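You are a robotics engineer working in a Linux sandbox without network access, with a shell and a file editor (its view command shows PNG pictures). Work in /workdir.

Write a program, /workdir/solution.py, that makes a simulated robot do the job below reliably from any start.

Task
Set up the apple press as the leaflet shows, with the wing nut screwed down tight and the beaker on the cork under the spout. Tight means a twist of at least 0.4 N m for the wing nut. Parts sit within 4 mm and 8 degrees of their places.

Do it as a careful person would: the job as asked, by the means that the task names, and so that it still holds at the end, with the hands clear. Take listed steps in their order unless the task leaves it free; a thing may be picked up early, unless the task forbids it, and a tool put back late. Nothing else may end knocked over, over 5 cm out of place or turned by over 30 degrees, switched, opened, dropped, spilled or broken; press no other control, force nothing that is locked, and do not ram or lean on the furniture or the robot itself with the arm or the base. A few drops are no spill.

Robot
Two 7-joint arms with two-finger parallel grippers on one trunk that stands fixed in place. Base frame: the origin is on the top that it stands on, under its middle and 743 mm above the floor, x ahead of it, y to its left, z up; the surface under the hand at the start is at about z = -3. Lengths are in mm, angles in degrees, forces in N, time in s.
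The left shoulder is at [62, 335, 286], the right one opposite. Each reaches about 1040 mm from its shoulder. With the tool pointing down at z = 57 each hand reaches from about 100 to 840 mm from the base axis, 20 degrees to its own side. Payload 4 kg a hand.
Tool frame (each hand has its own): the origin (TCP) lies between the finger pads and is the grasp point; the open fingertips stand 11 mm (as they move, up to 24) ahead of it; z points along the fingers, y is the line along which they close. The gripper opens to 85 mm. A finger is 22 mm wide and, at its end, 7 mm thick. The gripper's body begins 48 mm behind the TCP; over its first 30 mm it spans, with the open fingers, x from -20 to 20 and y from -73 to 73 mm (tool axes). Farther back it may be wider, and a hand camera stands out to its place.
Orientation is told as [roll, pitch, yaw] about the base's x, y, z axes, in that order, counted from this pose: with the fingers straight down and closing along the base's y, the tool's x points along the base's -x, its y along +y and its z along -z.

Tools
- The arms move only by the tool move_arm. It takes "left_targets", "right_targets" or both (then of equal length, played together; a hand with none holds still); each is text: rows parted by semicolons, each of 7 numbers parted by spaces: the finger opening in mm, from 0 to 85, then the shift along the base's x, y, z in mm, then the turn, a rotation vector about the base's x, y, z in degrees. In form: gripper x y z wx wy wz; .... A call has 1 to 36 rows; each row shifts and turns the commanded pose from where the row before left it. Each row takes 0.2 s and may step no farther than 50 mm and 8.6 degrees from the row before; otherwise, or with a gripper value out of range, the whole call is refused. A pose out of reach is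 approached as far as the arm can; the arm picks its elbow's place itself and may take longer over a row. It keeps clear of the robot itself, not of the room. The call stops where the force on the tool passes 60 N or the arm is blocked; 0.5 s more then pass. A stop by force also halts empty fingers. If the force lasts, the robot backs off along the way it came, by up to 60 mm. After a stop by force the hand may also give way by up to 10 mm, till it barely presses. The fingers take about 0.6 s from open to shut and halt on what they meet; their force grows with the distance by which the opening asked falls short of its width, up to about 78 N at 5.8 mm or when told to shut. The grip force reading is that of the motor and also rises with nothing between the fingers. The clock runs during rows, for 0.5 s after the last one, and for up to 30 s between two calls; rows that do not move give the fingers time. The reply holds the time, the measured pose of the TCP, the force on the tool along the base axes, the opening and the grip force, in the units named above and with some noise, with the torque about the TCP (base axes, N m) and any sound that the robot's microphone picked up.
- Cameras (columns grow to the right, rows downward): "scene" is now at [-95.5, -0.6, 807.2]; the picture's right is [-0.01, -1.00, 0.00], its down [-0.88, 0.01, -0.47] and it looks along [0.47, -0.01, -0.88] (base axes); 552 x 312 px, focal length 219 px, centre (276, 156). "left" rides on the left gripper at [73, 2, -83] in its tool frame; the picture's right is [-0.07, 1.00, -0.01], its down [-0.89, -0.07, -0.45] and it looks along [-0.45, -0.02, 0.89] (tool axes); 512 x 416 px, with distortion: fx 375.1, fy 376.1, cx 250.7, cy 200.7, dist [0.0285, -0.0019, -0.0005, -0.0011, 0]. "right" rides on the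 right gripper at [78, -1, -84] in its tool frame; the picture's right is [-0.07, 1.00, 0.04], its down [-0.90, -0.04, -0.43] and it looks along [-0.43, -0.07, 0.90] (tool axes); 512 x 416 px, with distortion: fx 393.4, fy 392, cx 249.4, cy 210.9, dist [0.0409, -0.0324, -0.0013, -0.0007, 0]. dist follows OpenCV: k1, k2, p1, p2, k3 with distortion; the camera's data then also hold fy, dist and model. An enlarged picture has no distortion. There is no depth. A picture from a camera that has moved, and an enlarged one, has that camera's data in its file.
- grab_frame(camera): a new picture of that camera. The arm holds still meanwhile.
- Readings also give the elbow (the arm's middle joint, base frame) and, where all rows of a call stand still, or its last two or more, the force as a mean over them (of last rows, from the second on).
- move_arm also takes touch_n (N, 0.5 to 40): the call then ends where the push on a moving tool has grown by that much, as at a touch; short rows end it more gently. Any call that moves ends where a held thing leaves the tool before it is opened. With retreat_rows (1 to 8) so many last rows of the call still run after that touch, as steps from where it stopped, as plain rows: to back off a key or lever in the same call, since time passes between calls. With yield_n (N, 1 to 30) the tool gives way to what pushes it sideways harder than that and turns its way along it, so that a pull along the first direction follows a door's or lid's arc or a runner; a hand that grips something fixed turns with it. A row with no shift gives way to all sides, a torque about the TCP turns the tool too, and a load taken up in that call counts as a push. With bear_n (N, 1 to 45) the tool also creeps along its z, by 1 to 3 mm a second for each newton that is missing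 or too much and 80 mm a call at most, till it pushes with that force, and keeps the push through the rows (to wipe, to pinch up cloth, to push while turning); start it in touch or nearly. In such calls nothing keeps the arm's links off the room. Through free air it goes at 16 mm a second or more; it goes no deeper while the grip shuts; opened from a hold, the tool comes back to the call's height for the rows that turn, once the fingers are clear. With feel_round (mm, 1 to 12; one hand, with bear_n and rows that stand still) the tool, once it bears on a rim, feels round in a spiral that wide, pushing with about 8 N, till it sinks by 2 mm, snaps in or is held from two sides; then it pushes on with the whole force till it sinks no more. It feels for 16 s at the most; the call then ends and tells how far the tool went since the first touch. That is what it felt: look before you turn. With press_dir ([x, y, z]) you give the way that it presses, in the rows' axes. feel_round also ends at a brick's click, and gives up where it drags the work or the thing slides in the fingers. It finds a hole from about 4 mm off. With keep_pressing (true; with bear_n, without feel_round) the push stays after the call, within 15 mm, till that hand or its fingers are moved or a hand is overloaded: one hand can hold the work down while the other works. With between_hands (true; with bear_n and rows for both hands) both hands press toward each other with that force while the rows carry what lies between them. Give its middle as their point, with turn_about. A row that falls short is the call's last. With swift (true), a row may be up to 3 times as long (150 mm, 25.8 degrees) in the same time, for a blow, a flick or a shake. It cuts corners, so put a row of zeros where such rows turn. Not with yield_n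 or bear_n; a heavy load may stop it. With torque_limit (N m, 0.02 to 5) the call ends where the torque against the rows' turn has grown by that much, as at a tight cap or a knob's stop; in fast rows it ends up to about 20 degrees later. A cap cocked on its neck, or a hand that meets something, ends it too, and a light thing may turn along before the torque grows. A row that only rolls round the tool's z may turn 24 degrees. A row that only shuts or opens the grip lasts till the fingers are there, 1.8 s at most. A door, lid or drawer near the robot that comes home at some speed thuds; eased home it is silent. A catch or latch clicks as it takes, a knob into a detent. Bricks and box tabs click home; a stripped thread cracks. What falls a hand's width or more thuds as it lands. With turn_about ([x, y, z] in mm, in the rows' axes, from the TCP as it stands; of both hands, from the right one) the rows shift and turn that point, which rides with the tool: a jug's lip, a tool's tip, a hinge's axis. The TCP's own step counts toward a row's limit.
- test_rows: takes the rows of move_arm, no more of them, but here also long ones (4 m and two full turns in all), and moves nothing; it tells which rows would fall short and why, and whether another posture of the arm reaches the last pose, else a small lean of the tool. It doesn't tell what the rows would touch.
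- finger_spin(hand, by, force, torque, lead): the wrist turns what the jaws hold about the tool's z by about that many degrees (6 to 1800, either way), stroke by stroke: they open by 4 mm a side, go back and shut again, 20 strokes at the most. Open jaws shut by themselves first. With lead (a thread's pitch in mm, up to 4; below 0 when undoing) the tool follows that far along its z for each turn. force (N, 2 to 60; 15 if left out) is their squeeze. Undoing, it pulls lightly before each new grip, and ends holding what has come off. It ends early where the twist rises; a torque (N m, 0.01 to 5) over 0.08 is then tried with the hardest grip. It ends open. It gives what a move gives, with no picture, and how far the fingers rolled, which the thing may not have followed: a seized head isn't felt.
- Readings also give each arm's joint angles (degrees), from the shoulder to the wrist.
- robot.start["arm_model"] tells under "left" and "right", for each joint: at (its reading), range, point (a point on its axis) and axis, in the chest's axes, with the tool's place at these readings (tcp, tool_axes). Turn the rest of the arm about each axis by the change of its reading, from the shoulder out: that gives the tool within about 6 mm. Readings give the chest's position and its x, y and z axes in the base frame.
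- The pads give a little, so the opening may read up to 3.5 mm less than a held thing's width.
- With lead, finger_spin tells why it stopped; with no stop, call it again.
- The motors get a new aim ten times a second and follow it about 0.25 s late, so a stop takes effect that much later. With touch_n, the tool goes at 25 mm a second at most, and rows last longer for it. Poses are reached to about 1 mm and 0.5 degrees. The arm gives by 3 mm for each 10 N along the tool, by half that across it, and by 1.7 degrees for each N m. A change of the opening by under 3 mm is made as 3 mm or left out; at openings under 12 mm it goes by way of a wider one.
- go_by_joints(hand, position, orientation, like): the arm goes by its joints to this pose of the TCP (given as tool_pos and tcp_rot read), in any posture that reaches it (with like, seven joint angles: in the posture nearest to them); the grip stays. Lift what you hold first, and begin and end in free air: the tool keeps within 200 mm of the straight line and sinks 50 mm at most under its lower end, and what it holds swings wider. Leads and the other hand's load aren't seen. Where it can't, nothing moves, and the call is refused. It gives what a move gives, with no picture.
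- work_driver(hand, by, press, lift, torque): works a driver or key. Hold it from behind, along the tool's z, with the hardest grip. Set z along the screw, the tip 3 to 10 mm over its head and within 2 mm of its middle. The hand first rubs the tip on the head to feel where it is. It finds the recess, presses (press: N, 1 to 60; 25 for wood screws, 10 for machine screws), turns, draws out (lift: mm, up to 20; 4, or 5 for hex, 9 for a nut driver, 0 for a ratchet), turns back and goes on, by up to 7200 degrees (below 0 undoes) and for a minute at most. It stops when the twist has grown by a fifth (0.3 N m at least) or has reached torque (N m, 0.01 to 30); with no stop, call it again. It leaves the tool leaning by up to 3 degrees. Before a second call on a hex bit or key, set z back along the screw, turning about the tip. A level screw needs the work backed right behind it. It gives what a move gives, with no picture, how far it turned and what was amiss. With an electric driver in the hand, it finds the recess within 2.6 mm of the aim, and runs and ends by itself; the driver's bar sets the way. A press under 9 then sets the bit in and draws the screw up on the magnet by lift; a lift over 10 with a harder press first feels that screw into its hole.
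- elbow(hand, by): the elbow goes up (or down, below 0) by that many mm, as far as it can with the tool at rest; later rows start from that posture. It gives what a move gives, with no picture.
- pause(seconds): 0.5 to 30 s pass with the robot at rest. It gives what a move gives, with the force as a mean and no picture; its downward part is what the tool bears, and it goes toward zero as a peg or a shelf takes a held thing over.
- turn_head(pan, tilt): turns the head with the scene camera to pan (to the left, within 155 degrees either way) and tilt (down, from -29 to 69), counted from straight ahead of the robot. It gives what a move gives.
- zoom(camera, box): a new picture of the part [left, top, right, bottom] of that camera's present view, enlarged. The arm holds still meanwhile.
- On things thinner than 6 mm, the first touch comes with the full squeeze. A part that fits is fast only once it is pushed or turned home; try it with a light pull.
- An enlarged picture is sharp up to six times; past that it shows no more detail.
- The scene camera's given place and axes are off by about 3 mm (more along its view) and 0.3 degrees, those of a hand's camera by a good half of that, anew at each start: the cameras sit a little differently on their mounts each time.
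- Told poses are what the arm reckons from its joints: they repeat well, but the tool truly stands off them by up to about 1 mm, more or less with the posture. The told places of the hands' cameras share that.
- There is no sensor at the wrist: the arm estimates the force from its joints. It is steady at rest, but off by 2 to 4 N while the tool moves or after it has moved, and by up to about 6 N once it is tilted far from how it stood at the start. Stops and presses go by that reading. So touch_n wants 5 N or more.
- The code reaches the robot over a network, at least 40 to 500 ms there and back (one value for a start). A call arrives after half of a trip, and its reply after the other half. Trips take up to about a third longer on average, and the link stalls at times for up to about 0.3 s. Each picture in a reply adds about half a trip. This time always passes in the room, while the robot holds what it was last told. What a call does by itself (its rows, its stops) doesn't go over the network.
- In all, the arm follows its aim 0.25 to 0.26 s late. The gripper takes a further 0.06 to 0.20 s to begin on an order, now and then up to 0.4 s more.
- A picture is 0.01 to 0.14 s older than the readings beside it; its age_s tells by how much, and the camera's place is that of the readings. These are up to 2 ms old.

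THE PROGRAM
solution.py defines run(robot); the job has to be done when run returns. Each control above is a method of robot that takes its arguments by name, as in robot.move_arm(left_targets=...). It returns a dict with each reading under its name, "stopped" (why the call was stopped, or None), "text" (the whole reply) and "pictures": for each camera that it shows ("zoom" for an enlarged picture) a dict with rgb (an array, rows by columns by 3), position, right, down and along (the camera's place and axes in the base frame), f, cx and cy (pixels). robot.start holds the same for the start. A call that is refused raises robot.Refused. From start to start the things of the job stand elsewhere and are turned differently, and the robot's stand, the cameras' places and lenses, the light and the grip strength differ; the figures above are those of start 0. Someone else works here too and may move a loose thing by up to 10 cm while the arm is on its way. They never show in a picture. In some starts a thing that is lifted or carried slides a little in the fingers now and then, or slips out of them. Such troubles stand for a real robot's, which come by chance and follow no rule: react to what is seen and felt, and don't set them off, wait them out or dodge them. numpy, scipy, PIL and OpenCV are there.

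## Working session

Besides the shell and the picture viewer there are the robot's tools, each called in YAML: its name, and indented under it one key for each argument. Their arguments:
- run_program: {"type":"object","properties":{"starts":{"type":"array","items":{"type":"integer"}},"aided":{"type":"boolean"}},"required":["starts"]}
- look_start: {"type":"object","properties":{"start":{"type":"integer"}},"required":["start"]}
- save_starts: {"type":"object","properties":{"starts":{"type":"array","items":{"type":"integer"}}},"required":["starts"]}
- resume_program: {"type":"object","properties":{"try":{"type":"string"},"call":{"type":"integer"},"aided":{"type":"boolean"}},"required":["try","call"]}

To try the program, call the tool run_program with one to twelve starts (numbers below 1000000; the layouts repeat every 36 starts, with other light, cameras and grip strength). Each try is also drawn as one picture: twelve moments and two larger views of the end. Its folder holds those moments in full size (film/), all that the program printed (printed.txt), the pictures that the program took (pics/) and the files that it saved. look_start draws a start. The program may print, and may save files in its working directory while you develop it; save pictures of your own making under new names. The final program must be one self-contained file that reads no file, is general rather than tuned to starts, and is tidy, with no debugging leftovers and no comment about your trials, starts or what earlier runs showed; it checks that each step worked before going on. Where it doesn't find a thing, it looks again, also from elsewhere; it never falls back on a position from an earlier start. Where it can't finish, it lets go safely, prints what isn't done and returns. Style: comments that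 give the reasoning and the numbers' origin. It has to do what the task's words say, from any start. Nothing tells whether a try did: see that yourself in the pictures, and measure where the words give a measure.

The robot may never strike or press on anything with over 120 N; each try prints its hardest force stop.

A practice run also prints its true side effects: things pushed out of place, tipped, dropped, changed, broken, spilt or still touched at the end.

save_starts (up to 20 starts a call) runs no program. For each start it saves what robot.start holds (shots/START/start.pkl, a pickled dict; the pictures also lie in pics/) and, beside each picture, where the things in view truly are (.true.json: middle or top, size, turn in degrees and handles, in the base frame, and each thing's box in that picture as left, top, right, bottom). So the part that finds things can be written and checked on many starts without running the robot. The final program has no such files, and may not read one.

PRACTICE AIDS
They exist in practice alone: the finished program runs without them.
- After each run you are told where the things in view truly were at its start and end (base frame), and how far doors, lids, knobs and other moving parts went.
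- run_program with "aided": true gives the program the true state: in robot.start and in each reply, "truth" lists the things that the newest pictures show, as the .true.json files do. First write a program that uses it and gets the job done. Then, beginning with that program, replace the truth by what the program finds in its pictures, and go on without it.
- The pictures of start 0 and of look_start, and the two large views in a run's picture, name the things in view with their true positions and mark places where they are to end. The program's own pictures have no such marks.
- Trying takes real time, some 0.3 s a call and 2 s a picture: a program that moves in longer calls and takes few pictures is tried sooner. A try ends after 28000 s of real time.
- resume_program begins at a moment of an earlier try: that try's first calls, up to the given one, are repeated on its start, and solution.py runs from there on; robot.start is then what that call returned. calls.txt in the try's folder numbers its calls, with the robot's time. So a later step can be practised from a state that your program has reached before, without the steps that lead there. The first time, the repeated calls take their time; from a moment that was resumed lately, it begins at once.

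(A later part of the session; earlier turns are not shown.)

View /workdir/dev/m0.png

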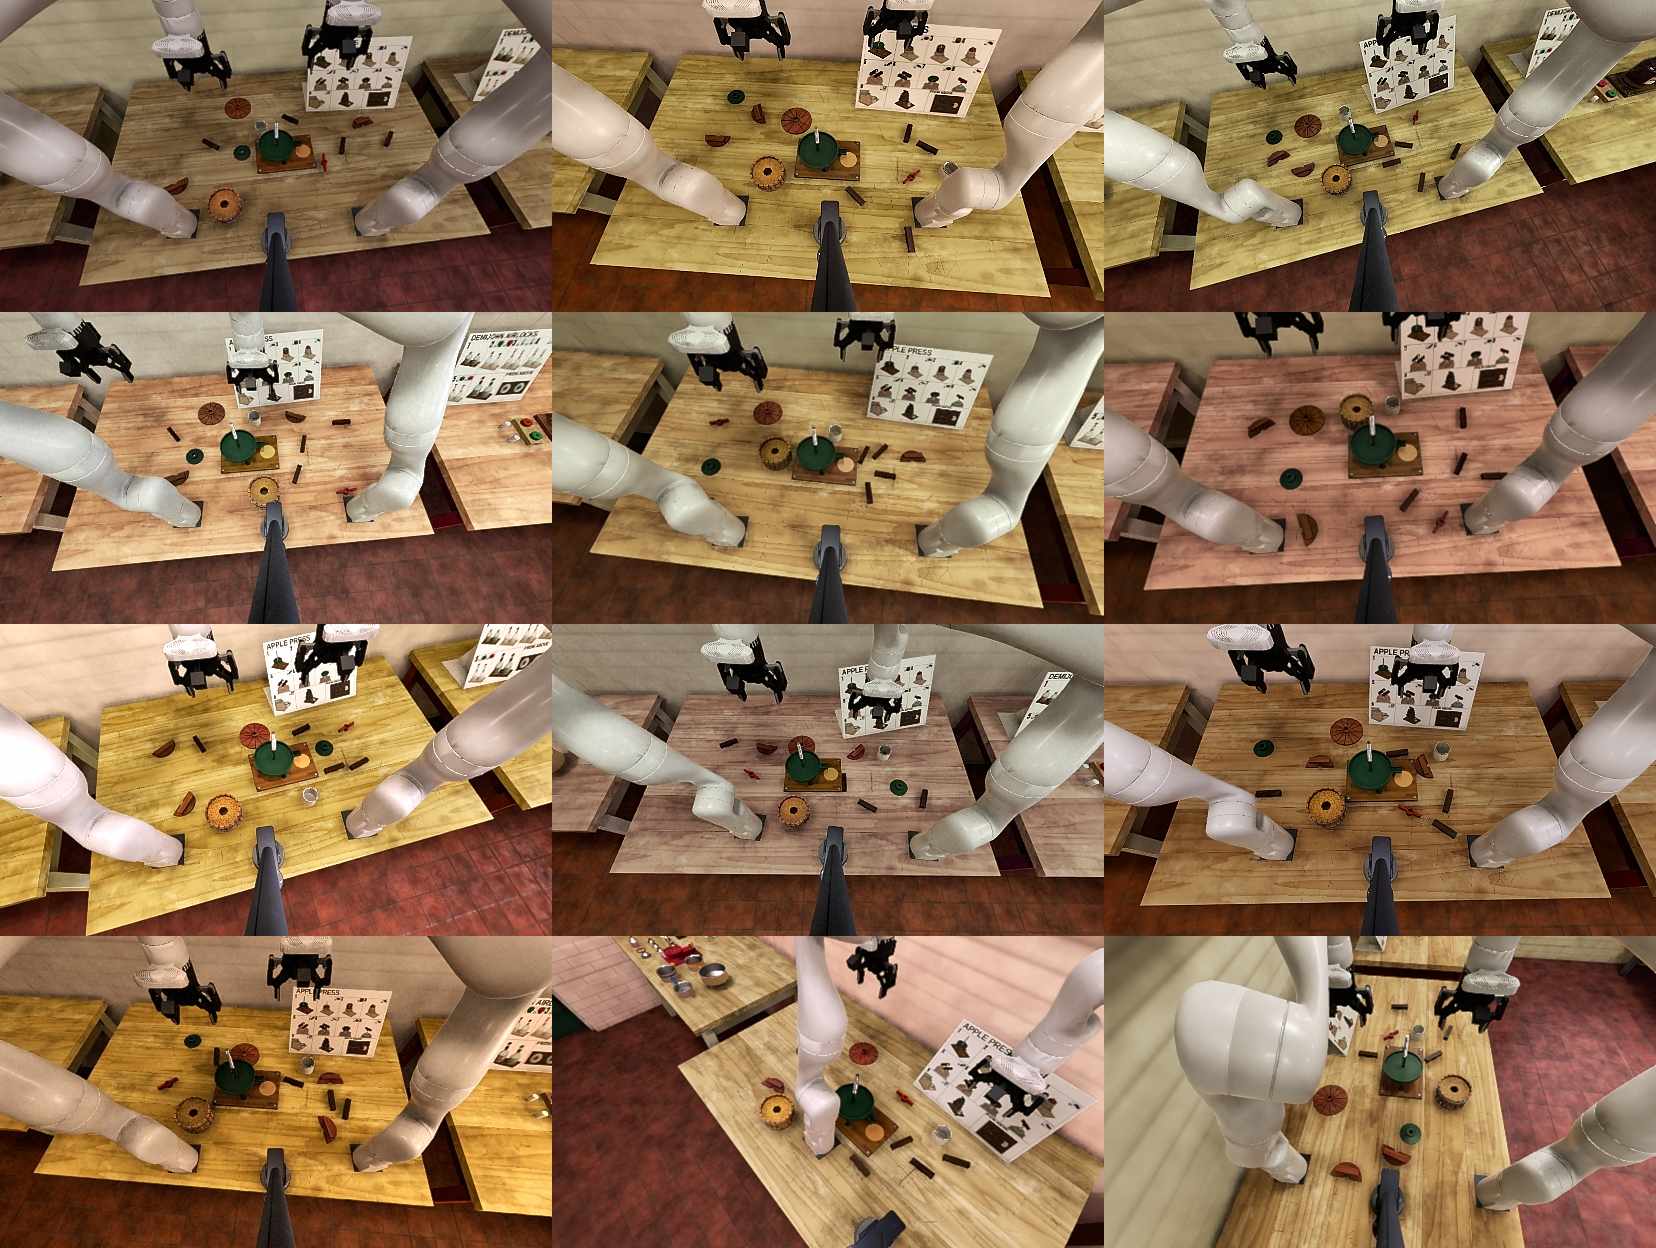

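View /workdir/dev/m1.png

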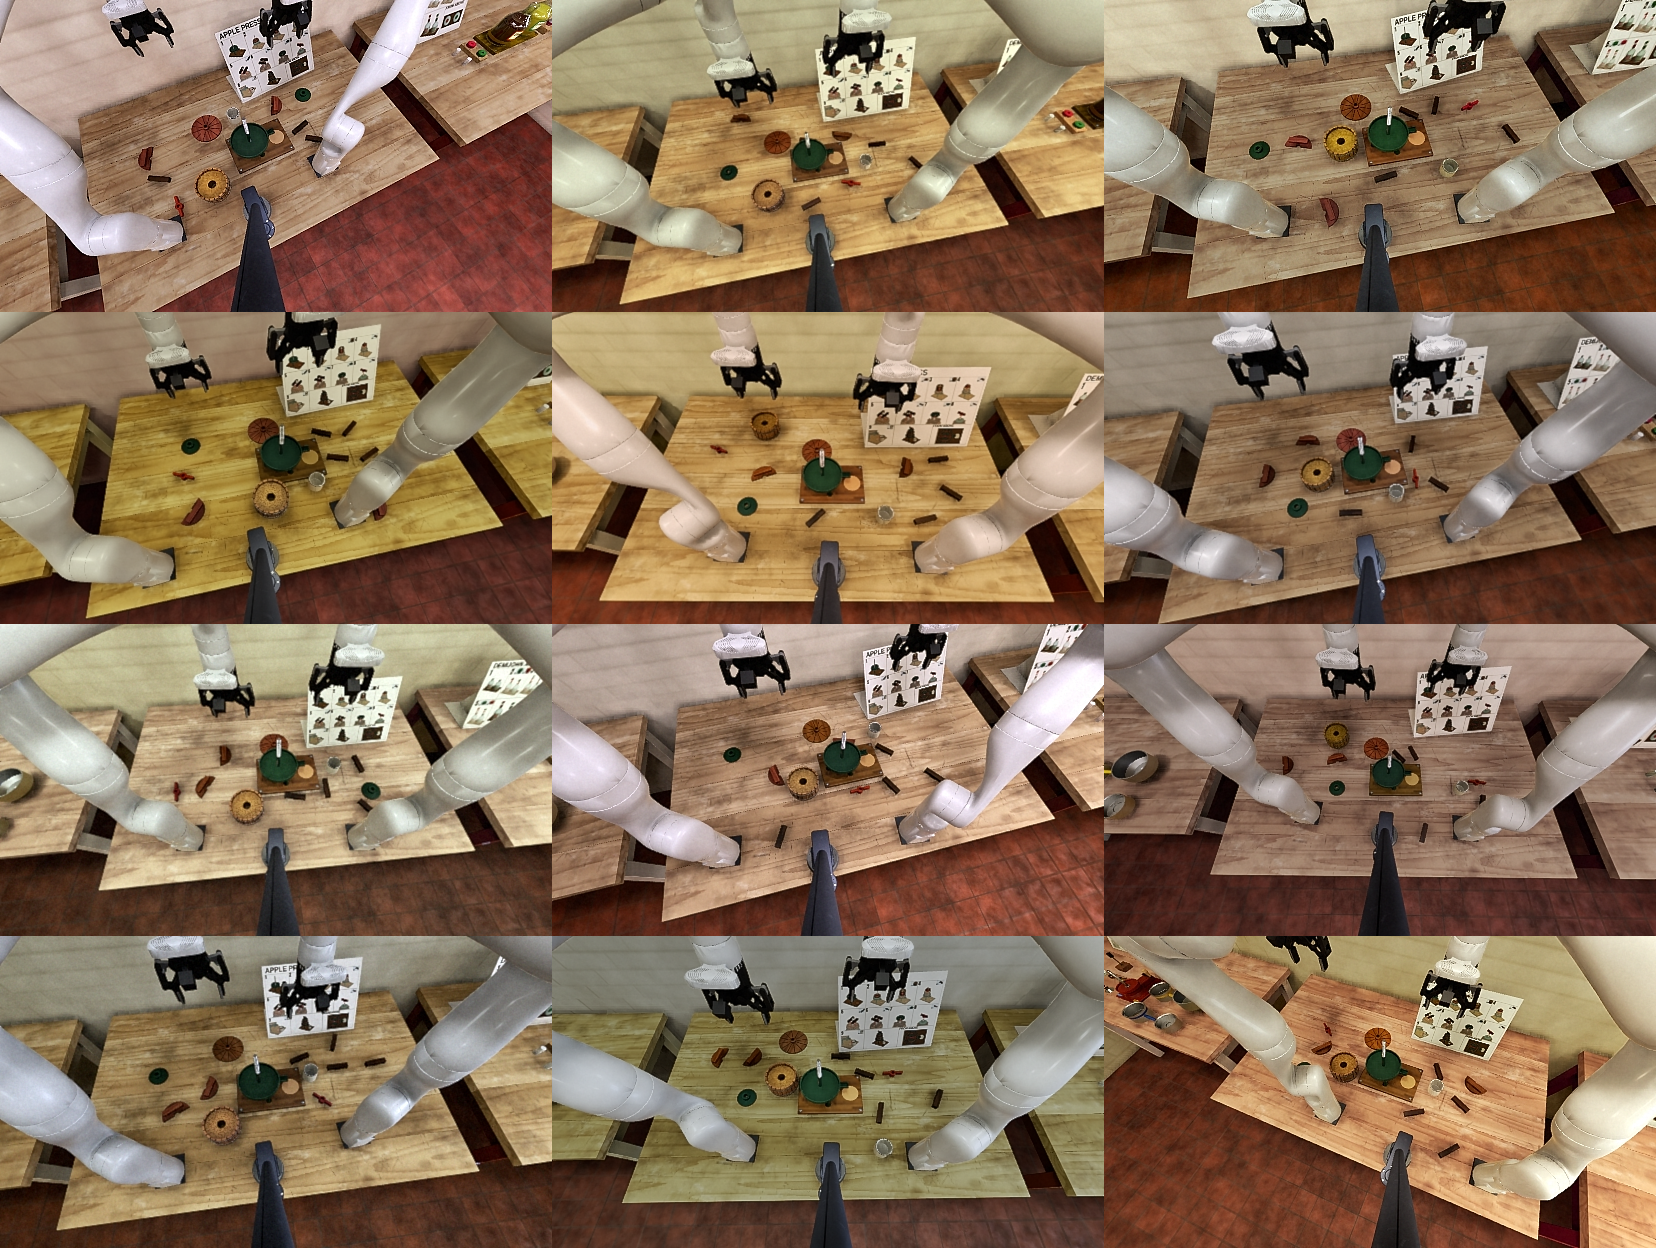

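View /workdir/dev/m2.png

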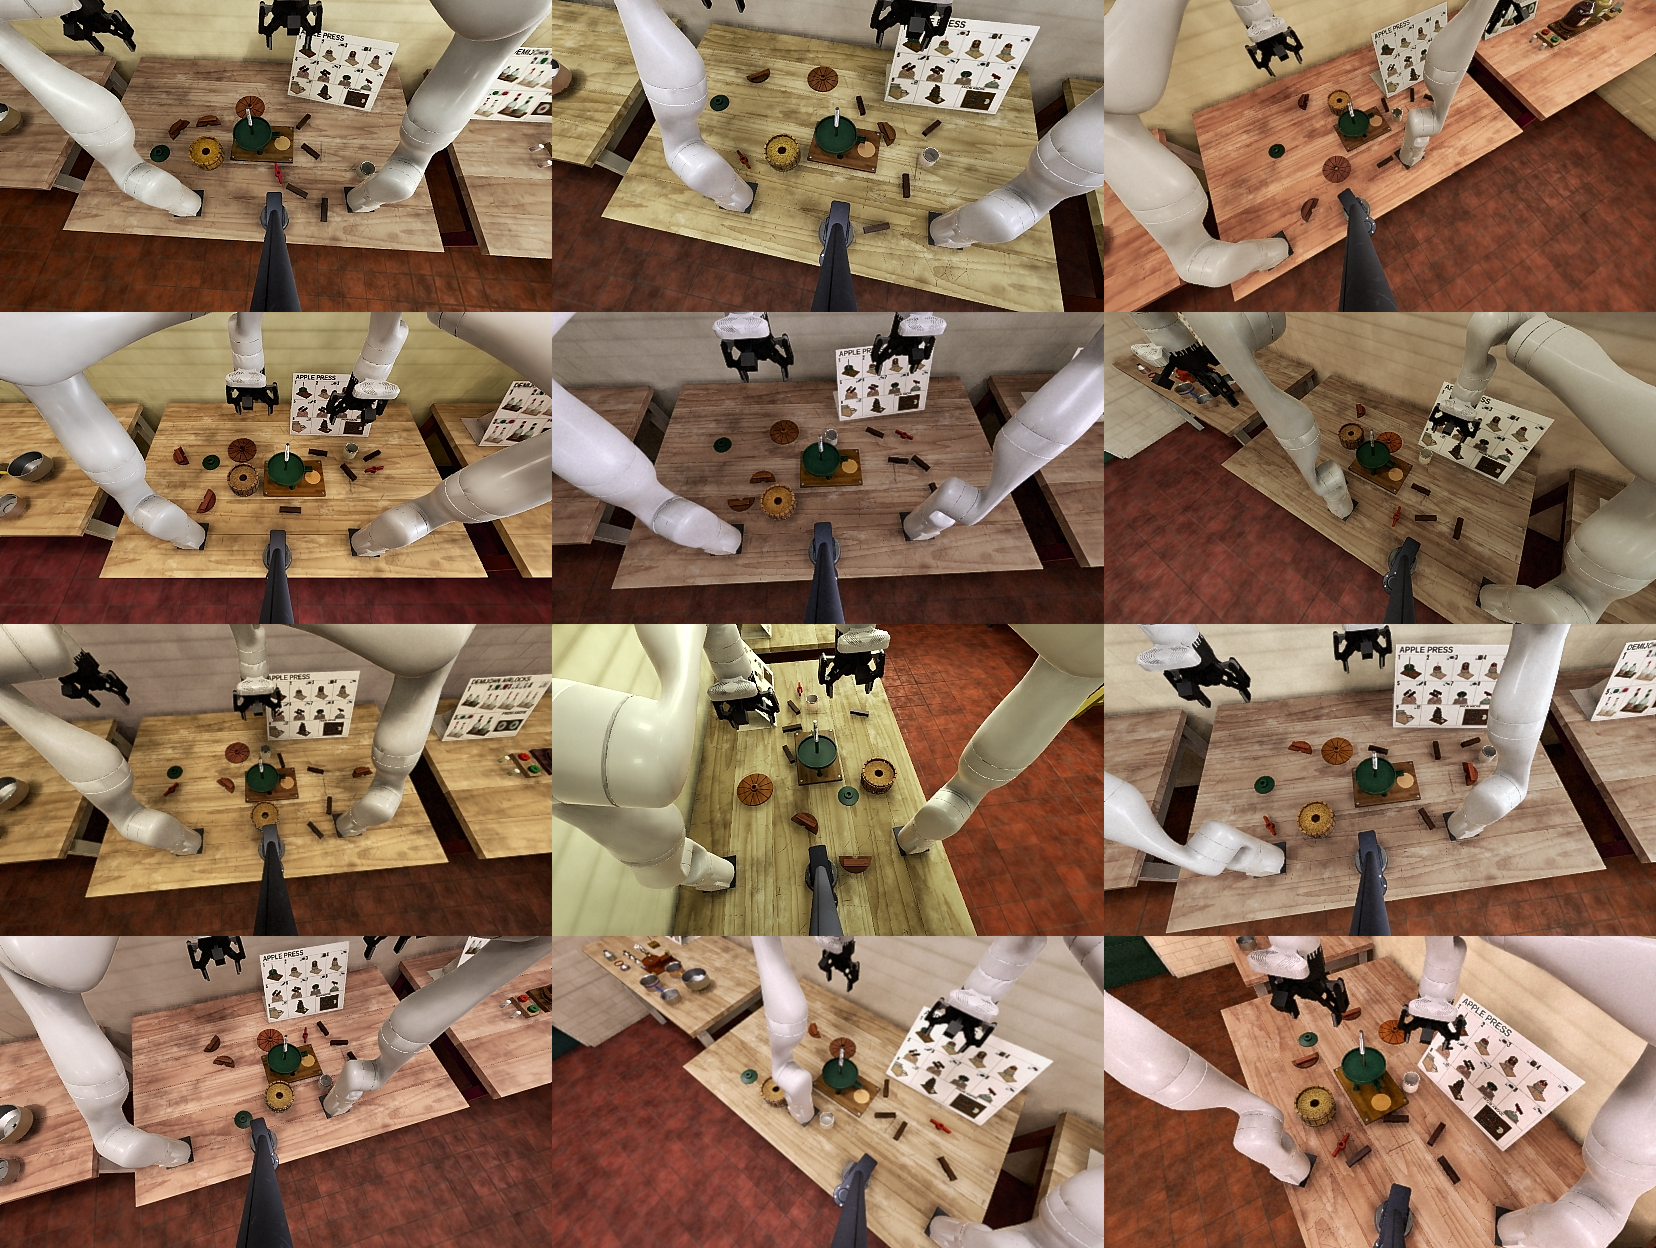

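```bash
cd /workdir; cat > solution.py <<'E'
import numpy as np, pickle
def run(robot):
    r=robot.move_arm(right_targets="85 -20 40 30 0 0 0;"*3+"85 0 0 30 0 0 0", left_targets="85 0 40 30 0 0 0;"*3+"85 0 0 30 0 0 0")
    print(r['text']); print(r.keys(), r['pictures'].keys())
    print(r.get('truth'))
    r=robot.zoom(camera='scene',box=[295,15,455,125])
    print(r['text']); print({k:(v.shape if k=='rgb' else v) for k,v in r['pictures']['zoom'].items()})
    for b in ([300,20,385,75],[370,20,455,75],[300,62,385,117],[365,62,450,117],[235,120,320,190],[190,145,245,200],[220,100,270,140],[145,85,225,150],[340,120,415,190]):
        r=robot.zoom(camera='scene',box=b)
        print({k:(v.shape if k=='rgb' else v) for k,v in r['pictures']['zoom'].items()}, r['time'] if 'time' in r else None)
E
```

```text
(no output)
```

run_program:
  starts: [1]
  aided: true

```text
start 1: the program crashed; ended at 0 s after 1 calls; force stops 0; side effects: none; picture: runs/004_start1/film.png
truly, at the start (base frame, mm): drain board middle [424.0, 137.0, 7.0], turned -28.0 degrees; press basket middle [187.0, 214.0, 29.0], turned 167.0 degrees; half-moon plate middle [327.0, 438.0, 8.0], turned 87.0 degrees; half-moon plate middle [450.0, 297.0, 8.0], turned 20.0 degrees; notched block middle [367.0, -301.0, 6.0], turned -19.0 degrees; notched block middle [116.0, -87.0, 6.0], turned -137.0 degrees; notched block middle [305.0, -364.0, 6.0], turned -122.0 degrees; notched block middle [-24.0, -255.0, 6.0], turned 2.0 degrees; pressure plate middle [541.0, 400.0, 6.0], turned 45.0 degrees; enamel beaker middle [205.0, -417.0, 21.0], turned -27.0 degrees; wing nut middle [186.0, -289.0, 8.0], turned -54.0 degrees; press leaflet middle [568.0, -331.0, 136.0], turned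 -96.0 degrees
truly, at the end (base frame, mm): drain board middle [424.0, 137.0, 7.0], turned -28.0 degrees; press basket middle [187.0, 214.0, 29.0], turned 167.0 degrees; half-moon plate middle [327.0, 438.0, 8.0], turned 87.0 degrees; half-moon plate middle [450.0, 297.0, 8.0], turned 20.0 degrees; notched block middle [367.0, -301.0, 6.0], turned -19.0 degrees; notched block middle [116.0, -87.0, 6.0], turned -137.0 degrees; notched block middle [305.0, -364.0, 6.0], turned -122.0 degrees; notched block middle [-24.0, -255.0, 6.0], turned 2.0 degrees; pressure plate middle [541.0, 400.0, 6.0], turned 45.0 degrees; enamel beaker middle [205.0, -417.0, 21.0], turned -27.0 degrees; wing nut middle [186.0, -289.0, 8.0], turned -54.0 degrees; press leaflet middle [568.0, -331.0, 136.0], turned -96.0 degrees
Traceback (most recent call last):
  File "solution.py", line 3, in run
    r=robot.move_arm(right_targets="85 -20 40 30 0 0 0;"*3+"85 0 0 30 0 0 0", left_targets="85 0 40 30 0 0 0;"*3+"85 0 0 30 0 0 0")
Refused: row 1 steps farther than a row can; nothing moved
```

```bash
cd /workdir; sed -i 's/85 -20 40 30/85 -15 25 30/; s/85 0 40 30 0/85 0 30 30 0/' solution.py
```

```text
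(no output)
```

run_program:
  starts: [1]
  aided: true

```text
start 1: the program ran to its end; ended at 3 s after 11 calls; force stops 0; side effects: none; picture: runs/005_start1/film.png
truly, at the start (base frame, mm): drain board middle [424.0, 137.0, 7.0], turned -28.0 degrees; press basket middle [187.0, 214.0, 29.0], turned 167.0 degrees; half-moon plate middle [327.0, 438.0, 8.0], turned 87.0 degrees; half-moon plate middle [450.0, 297.0, 8.0], turned 20.0 degrees; notched block middle [367.0, -301.0, 6.0], turned -19.0 degrees; notched block middle [116.0, -87.0, 6.0], turned -137.0 degrees; notched block middle [305.0, -364.0, 6.0], turned -122.0 degrees; notched block middle [-24.0, -255.0, 6.0], turned 2.0 degrees; pressure plate middle [541.0, 400.0, 6.0], turned 45.0 degrees; enamel beaker middle [205.0, -417.0, 21.0], turned -27.0 degrees; wing nut middle [186.0, -289.0, 8.0], turned -54.0 degrees; press leaflet middle [568.0, -331.0, 136.0], turned -96.0 degrees
truly, at the end (base frame, mm): drain board middle [424.0, 137.0, 7.0], turned -28.0 degrees; press basket middle [187.0, 214.0, 29.0], turned 167.0 degrees; half-moon plate middle [327.0, 438.0, 8.0], turned 87.0 degrees; half-moon plate middle [450.0, 297.0, 8.0], turned 20.0 degrees; notched block middle [367.0, -301.0, 6.0], turned -19.0 degrees; notched block middle [116.0, -87.0, 6.0], turned -137.0 degrees; notched block middle [305.0, -364.0, 6.0], turned -122.0 degrees; notched block middle [-24.0, -255.0, 6.0], turned 2.0 degrees; pressure plate middle [541.0, 400.0, 6.0], turned 45.0 degrees; enamel beaker middle [205.0, -417.0, 21.0], turned -27.0 degrees; wing nut middle [186.0, -289.0, 8.0], turned -54.0 degrees
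0.0143, -0.414 ]), 'along': array([ 0.414 ,  0.0065, -0.9103]), 'f': 670.1, 'cx': -4.8, 'cy': 399.9, 'age_s': 0.117, 'rgb': (312, 552, 3)}
{'position': array([-100. ,    0.9,  803.2]), 'right': array([ 0.0157, -0.9999,  0.    ]), 'down': array([-0.9102, -0.0142, -0.414 ]), 'along': array([ 0.414 ,  0.0065, -0.9103]), 'f': 1340.2, 'cx': -101.2, 'cy': 771.5, 'age_s': 0.11, 'rgb': (312, 552, 3)} None
{'position': array([-100. ,    0.9,  803.2]), 'right': array([ 0.0156, -0.9999,  0.    ]), 'down': array([-0.9102, -0.0142, -0.414 ]), 'along': array([ 0.414 ,  0.0065, -0.9103]), 'f': 1340.2, 'cx': -498.3, 'cy': 771.5, 'age_s': 0.103, 'rgb': (312, 552, 3)} None
{'position': array([-100. ,    0.9,  803.2]), 'right': array([ 0.0156, -0.9999,  0.    ]), 'down': array([-0.9102, -0.0142, -0.414 ]), 'along': array([ 0.414 ,  0.0065, -0.9103]), 'f': 1340.2, 'cx': -101.2, 'cy': 533.2, 'age_s': 0.129, 'rgb': (312, 552, 3)} None
{'position': array([-100. ,    0.9,  803.2]), 'right': array([ 0.0156, -0.9999,  0.    ]), 'down': array([-0.9102, -0.0142, -0.414 ]), 'along': array([ 0.414 ,  0.0065, -0.9103]), 'f': 1340.2, 'cx': -470.0, 'cy': 533.2, 'age_s': 0.122, 'rgb': (312, 552, 3)} None
{'position': array([-100. ,    0.9,  803.2]), 'right': array([ 0.0156, -0.9999,  0.    ]), 'down': array([-0.9102, -0.0142, -0.414 ]), 'along': array([ 0.414 ,  0.0065, -0.9103]), 'f': 1053.0, 'cx': 269.3, 'cy': 160.5, 'age_s': 0.102, 'rgb': (312, 552, 3)} None
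{'position': array([-100. ,    0.9,  803.2]), 'right': array([ 0.0156, -0.9999,  0.    ]), 'down': array([-0.9102, -0.0142, -0.414 ]), 'along': array([ 0.414 ,  0.0065, -0.9103]), 'f': 1340.2, 'cx': 607.9, 'cy': 62.4, 'age_s': 0.118, 'rgb': (312, 552, 3)} None
{'position': array([-100. ,    0.9,  803.2]), 'right': array([ 0.0156, -0.9999,  0.    ]), 'down': array([-0.9102, -0.0142, -0.414 ]), 'along': array([ 0.414 ,  0.0065, -0.9103]), 'f': 1842.8, 'cx': 517.8, 'cy': 436.8, 'age_s': 0.121, 'rgb': (312, 552, 3)} None
{'position': array([-100. ,    0.9,  803.2]), 'right': array([ 0.0156, -0.9999,  0.    ]), 'down': array([-0.9102, -0.0142, -0.414 ]), 'along': array([ 0.414 ,  0.0065, -0.9103]), 'f': 1134.0, 'cx': 712.8, 'cy': 340.8, 'age_s': 0.124, 'rgb': (312, 552, 3)} None
{'position': array([-100. ,    0.9,  803.2]), 'right': array([ 0.0156, -0.9999,  0.    ]), 'down': array([-0.9102, -0.0142, -0.414 ]), 'along': array([ 0.414 ,  0.0065, -0.9103]), 'f': 1053.0, 'cx': -176.4, 'cy': 160.5, 'age_s': 0.107, 'rgb': (312, 552, 3)} None
```

```bash
cd /workdir; head -c 3500 runs/005_start1/printed.txt; ls runs/005_start1 runs/005_start1/pics; cat runs/005_start1/calls.txt; cat > dev/mont.py <<'E'
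import sys,numpy as np
from PIL import Image,ImageDraw
def mont(files,out,cols=3,scale=1.0,gam=False):
    ims=[]
    for f in files:
        im=Image.open(f).convert('RGB') if isinstance(f,str) else Image.fromarray(f)
        if gam:
            a=np.array(im).astype(float); a=a/np.percentile(a,99.5); im=Image.fromarray((np.clip(a,0,1)**0.7*255).astype(np.uint8))
        if scale!=1: im=im.resize((int(im.width*scale),int(im.height*scale)),Image.LANCZOS)
        if isinstance(f,str): ImageDraw.Draw(im).text((2,2),f[-28:],fill=(0,255,255))
        ims.append(im)
    w=max(i.width for i in ims);h=max(i.height for i in ims)
    rows=-(-len(ims)//cols)
    M=Image.new('RGB',(w*min(cols,len(ims)),h*rows))
    for k,i in enumerate(ims): M.paste(i,((k%cols)*w,(k//cols)*h))
    M.save(out)
if __name__=='__main__':
    a=sys.argv[1:]
    g='-g' in a
    if g: a.remove('-g')
    mont(a[3:],a[0],int(a[1]),float(a[2]),g)
E
python3 dev/mont.py dev/v.png 2 1.5 $(ls runs/005_start1/pics/*zoom.png | sed -n 2,5p);python3 dev/mont.py dev/v2.png 2 1.5 $(ls runs/005_start1/pics/*zoom.png | sed -n '1p;6,10p')
```

```text
time: 1.5
left_tool_pos: [338.2, 254.4, 526.0]
left_tcp_rot: [0.0, 0.0, 0.1]
left_ft_force: [0.9, 0.4, -1.1]
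left_wrist_torque: [-0.01, 0.14, -0.07]
left_gripper_width: 85.2
left_grip_force: 0.1
left_joint angles: [11.4, 0.3, -3.5, 65.5, 0.0, 114.1, 165.0]
left_elbow: [62.9, 335.0, 707.1]
right_tool_pos: [388.6, -76.6, 477.5]
right_tcp_rot: [0.0, -0.1, 0.1]
right_ft_force: [-0.8, 0.2, -0.2]
right_wrist_torque: [0.1, -0.14, -0.14]
right_gripper_width: 85.2
right_grip_force: 0.2
right_joint angles: [12.1, 20.5, -44.6, 55.1, 15.2, 109.2, 130.4]
right_elbow: [201.0, -306.9, 681.8]
left joints allow a turn about the tool's z of: [10.0, -340.0]
right joints allow a turn about the tool's z of: [320.0, -50.0]
chest position: [-0.1, -0.2, 285.7]
chest axes: [[1.0, 0.0, 0.0], [0.0, 1.0, 0.0], [0.0, 0.0, 1.0]]
head pan, tilt: [0.9, 65.5]
dict_keys(['stopped', 'text', 'time', 'left_tool_pos', 'left_tcp_rot', 'left_ft_force', 'left_wrist_torque', 'left_gripper_width', 'left_grip_force', 'left_joint angles', 'left_elbow', 'right_tool_pos', 'right_tcp_rot', 'right_ft_force', 'right_wrist_torque', 'right_gripper_width', 'right_grip_force', 'right_joint angles', 'right_elbow', "left joints allow a turn about the tool's z of", "right joints allow a turn about the tool's z of", 'chest position', 'chest axes', 'head pan, tilt', 'truth', 'pictures']) dict_keys([])
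[{'name': 'drain board', 'centre': [424.0, 137.0, 7.0], 'size': [124.0, 124.0, 20.0], 'yaw': -28.0, 'tilt': 0, 'foot_top_z': [-3.0, 17.0]}, {'name': 'press basket', 'centre': [187.0, 214.0, 29.0], 'size': [115.0, 115.0, 65.0], 'yaw': 167.0, 'tilt': 0, 'foot_top_z': [-3.0, 62.0]}, {'name': 'half-moon plate', 'centre': [327.0, 438.0, 8.0], 'size': [98.0, 48.0, 22.0], 'yaw': 87.0, 'tilt': 0, 'foot_top_z': [-3.0, 19.0]}, {'name': 'half-moon plate', 'centre': [450.0, 297.0, 8.0], 'size': [98.0, 48.0, 22.0], 'yaw': 20.0, 'tilt': 0, 'foot_top_z': [-3.0, 19.0]}, {'name': 'notched block', 'centre': [367.0, -301.0, 6.0], 'size': [78.0, 19.0, 19.0], 'yaw': -19.0, 'tilt': 0, 'foot_top_z': [-3.0, 15.0]}, {'name': 'notched block', 'centre': [116.0, -87.0, 6.0], 'size': [78.0, 19.0, 19.0], 'yaw': -137.0, 'tilt': 0, 'foot_top_z': [-3.0, 15.0]}, {'name': 'notched block', 'centre': [305.0, -364.0, 6.0], 'size': [78.0, 19.0, 19.0], 'yaw': -122.0, 'tilt': 0, 'foot_top_z': [-3.0, 15.0]}, {'name': 'notched block', 'centre': [-24.0, -255.0, 6.0], 'size': [78.0, 19.0, 19.0], 'yaw': 2.0, 'tilt': 0, 'foot_top_z': [-3.0, 15.0]}, {'name': 'pressure plate', 'centre': [541.0, 400.0, 6.0], 'size': [72.0, 72.0, 19.0], 'yaw': 45.0, 'tilt': 0, 'foot_top_z': [-3.0, 15.0]}, {'name': 'enamel beaker', 'centre': [205.0, -417.0, 21.0], 'size': [52.0, 52.0, 48.0], 'yaw': -27.0, 'tilt': 0, 'foot_top_z': [-3.0, 45.0]}, {'name': 'wing nut', 'centre': [186.0, -289.0, 8.0], 'size': [78.0, 24.0, 22.0], 'yaw': -54.0, 'tilt': 0, 'foot_top_z': [-3.0, 19.0]}]
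2.84 times; it has an f, cx and cy of its own
{'position': array([-100. ,    0.9,  803.2]), 'right': array([ 0.0157, -0.9999,  0.    ]), 'down': array([-0.9102, -0.0143, -0.414 ]), 'along': array([ 0.414 ,  0.0065, -0.9103]), 'f': 670.1, 'cx': -4.8, 'cy': 399.9, 'age_s': 0.117, 'rgb': (312, 552, 3)}
{'position': array([-100. ,    0.9,  803.2]), 'right': array([ 0.0157, -0.9999,  0.    ]), 'down': array([-0.9102, -0.0142, -0.414 ]), 'along': array([ 0.414 ,  0.0065, -0.9103]), 'f': 1340.2, 'cx': -101.2, 'cy': 771.5, 'age_s': 0.11, 'rgb': (312, 552, 3)} None
{'position': array([-100. ,    0.9, runs/005_start1:
calls.txt
film
film.png
pics
printed.txt
solution.py

runs/005_start1/pics:
000_left.json
000_left.png
000_right.json
000_right.png
000_scene.json
000_scene.png
002_zoom.json
002_zoom.png
003_zoom.json
003_zoom.png
004_zoom.json
004_zoom.png
005_zoom.json
005_zoom.png
006_zoom.json
006_zoom.png
007_zoom.json
007_zoom.png
008_zoom.json
008_zoom.png
009_zoom.json
009_zoom.png
010_zoom.json
010_zoom.png
011_zoom.json
011_zoom.png
1 1.5 s move_arm
2 1.6 s zoom
3 1.8 s zoom
4 1.9 s zoom
5 2.1 s zoom
6 2.3 s zoom
7 2.5 s zoom
8 2.6 s zoom
9 2.8 s zoom
10 2.9 s zoom
11 3.1 s zoom
```

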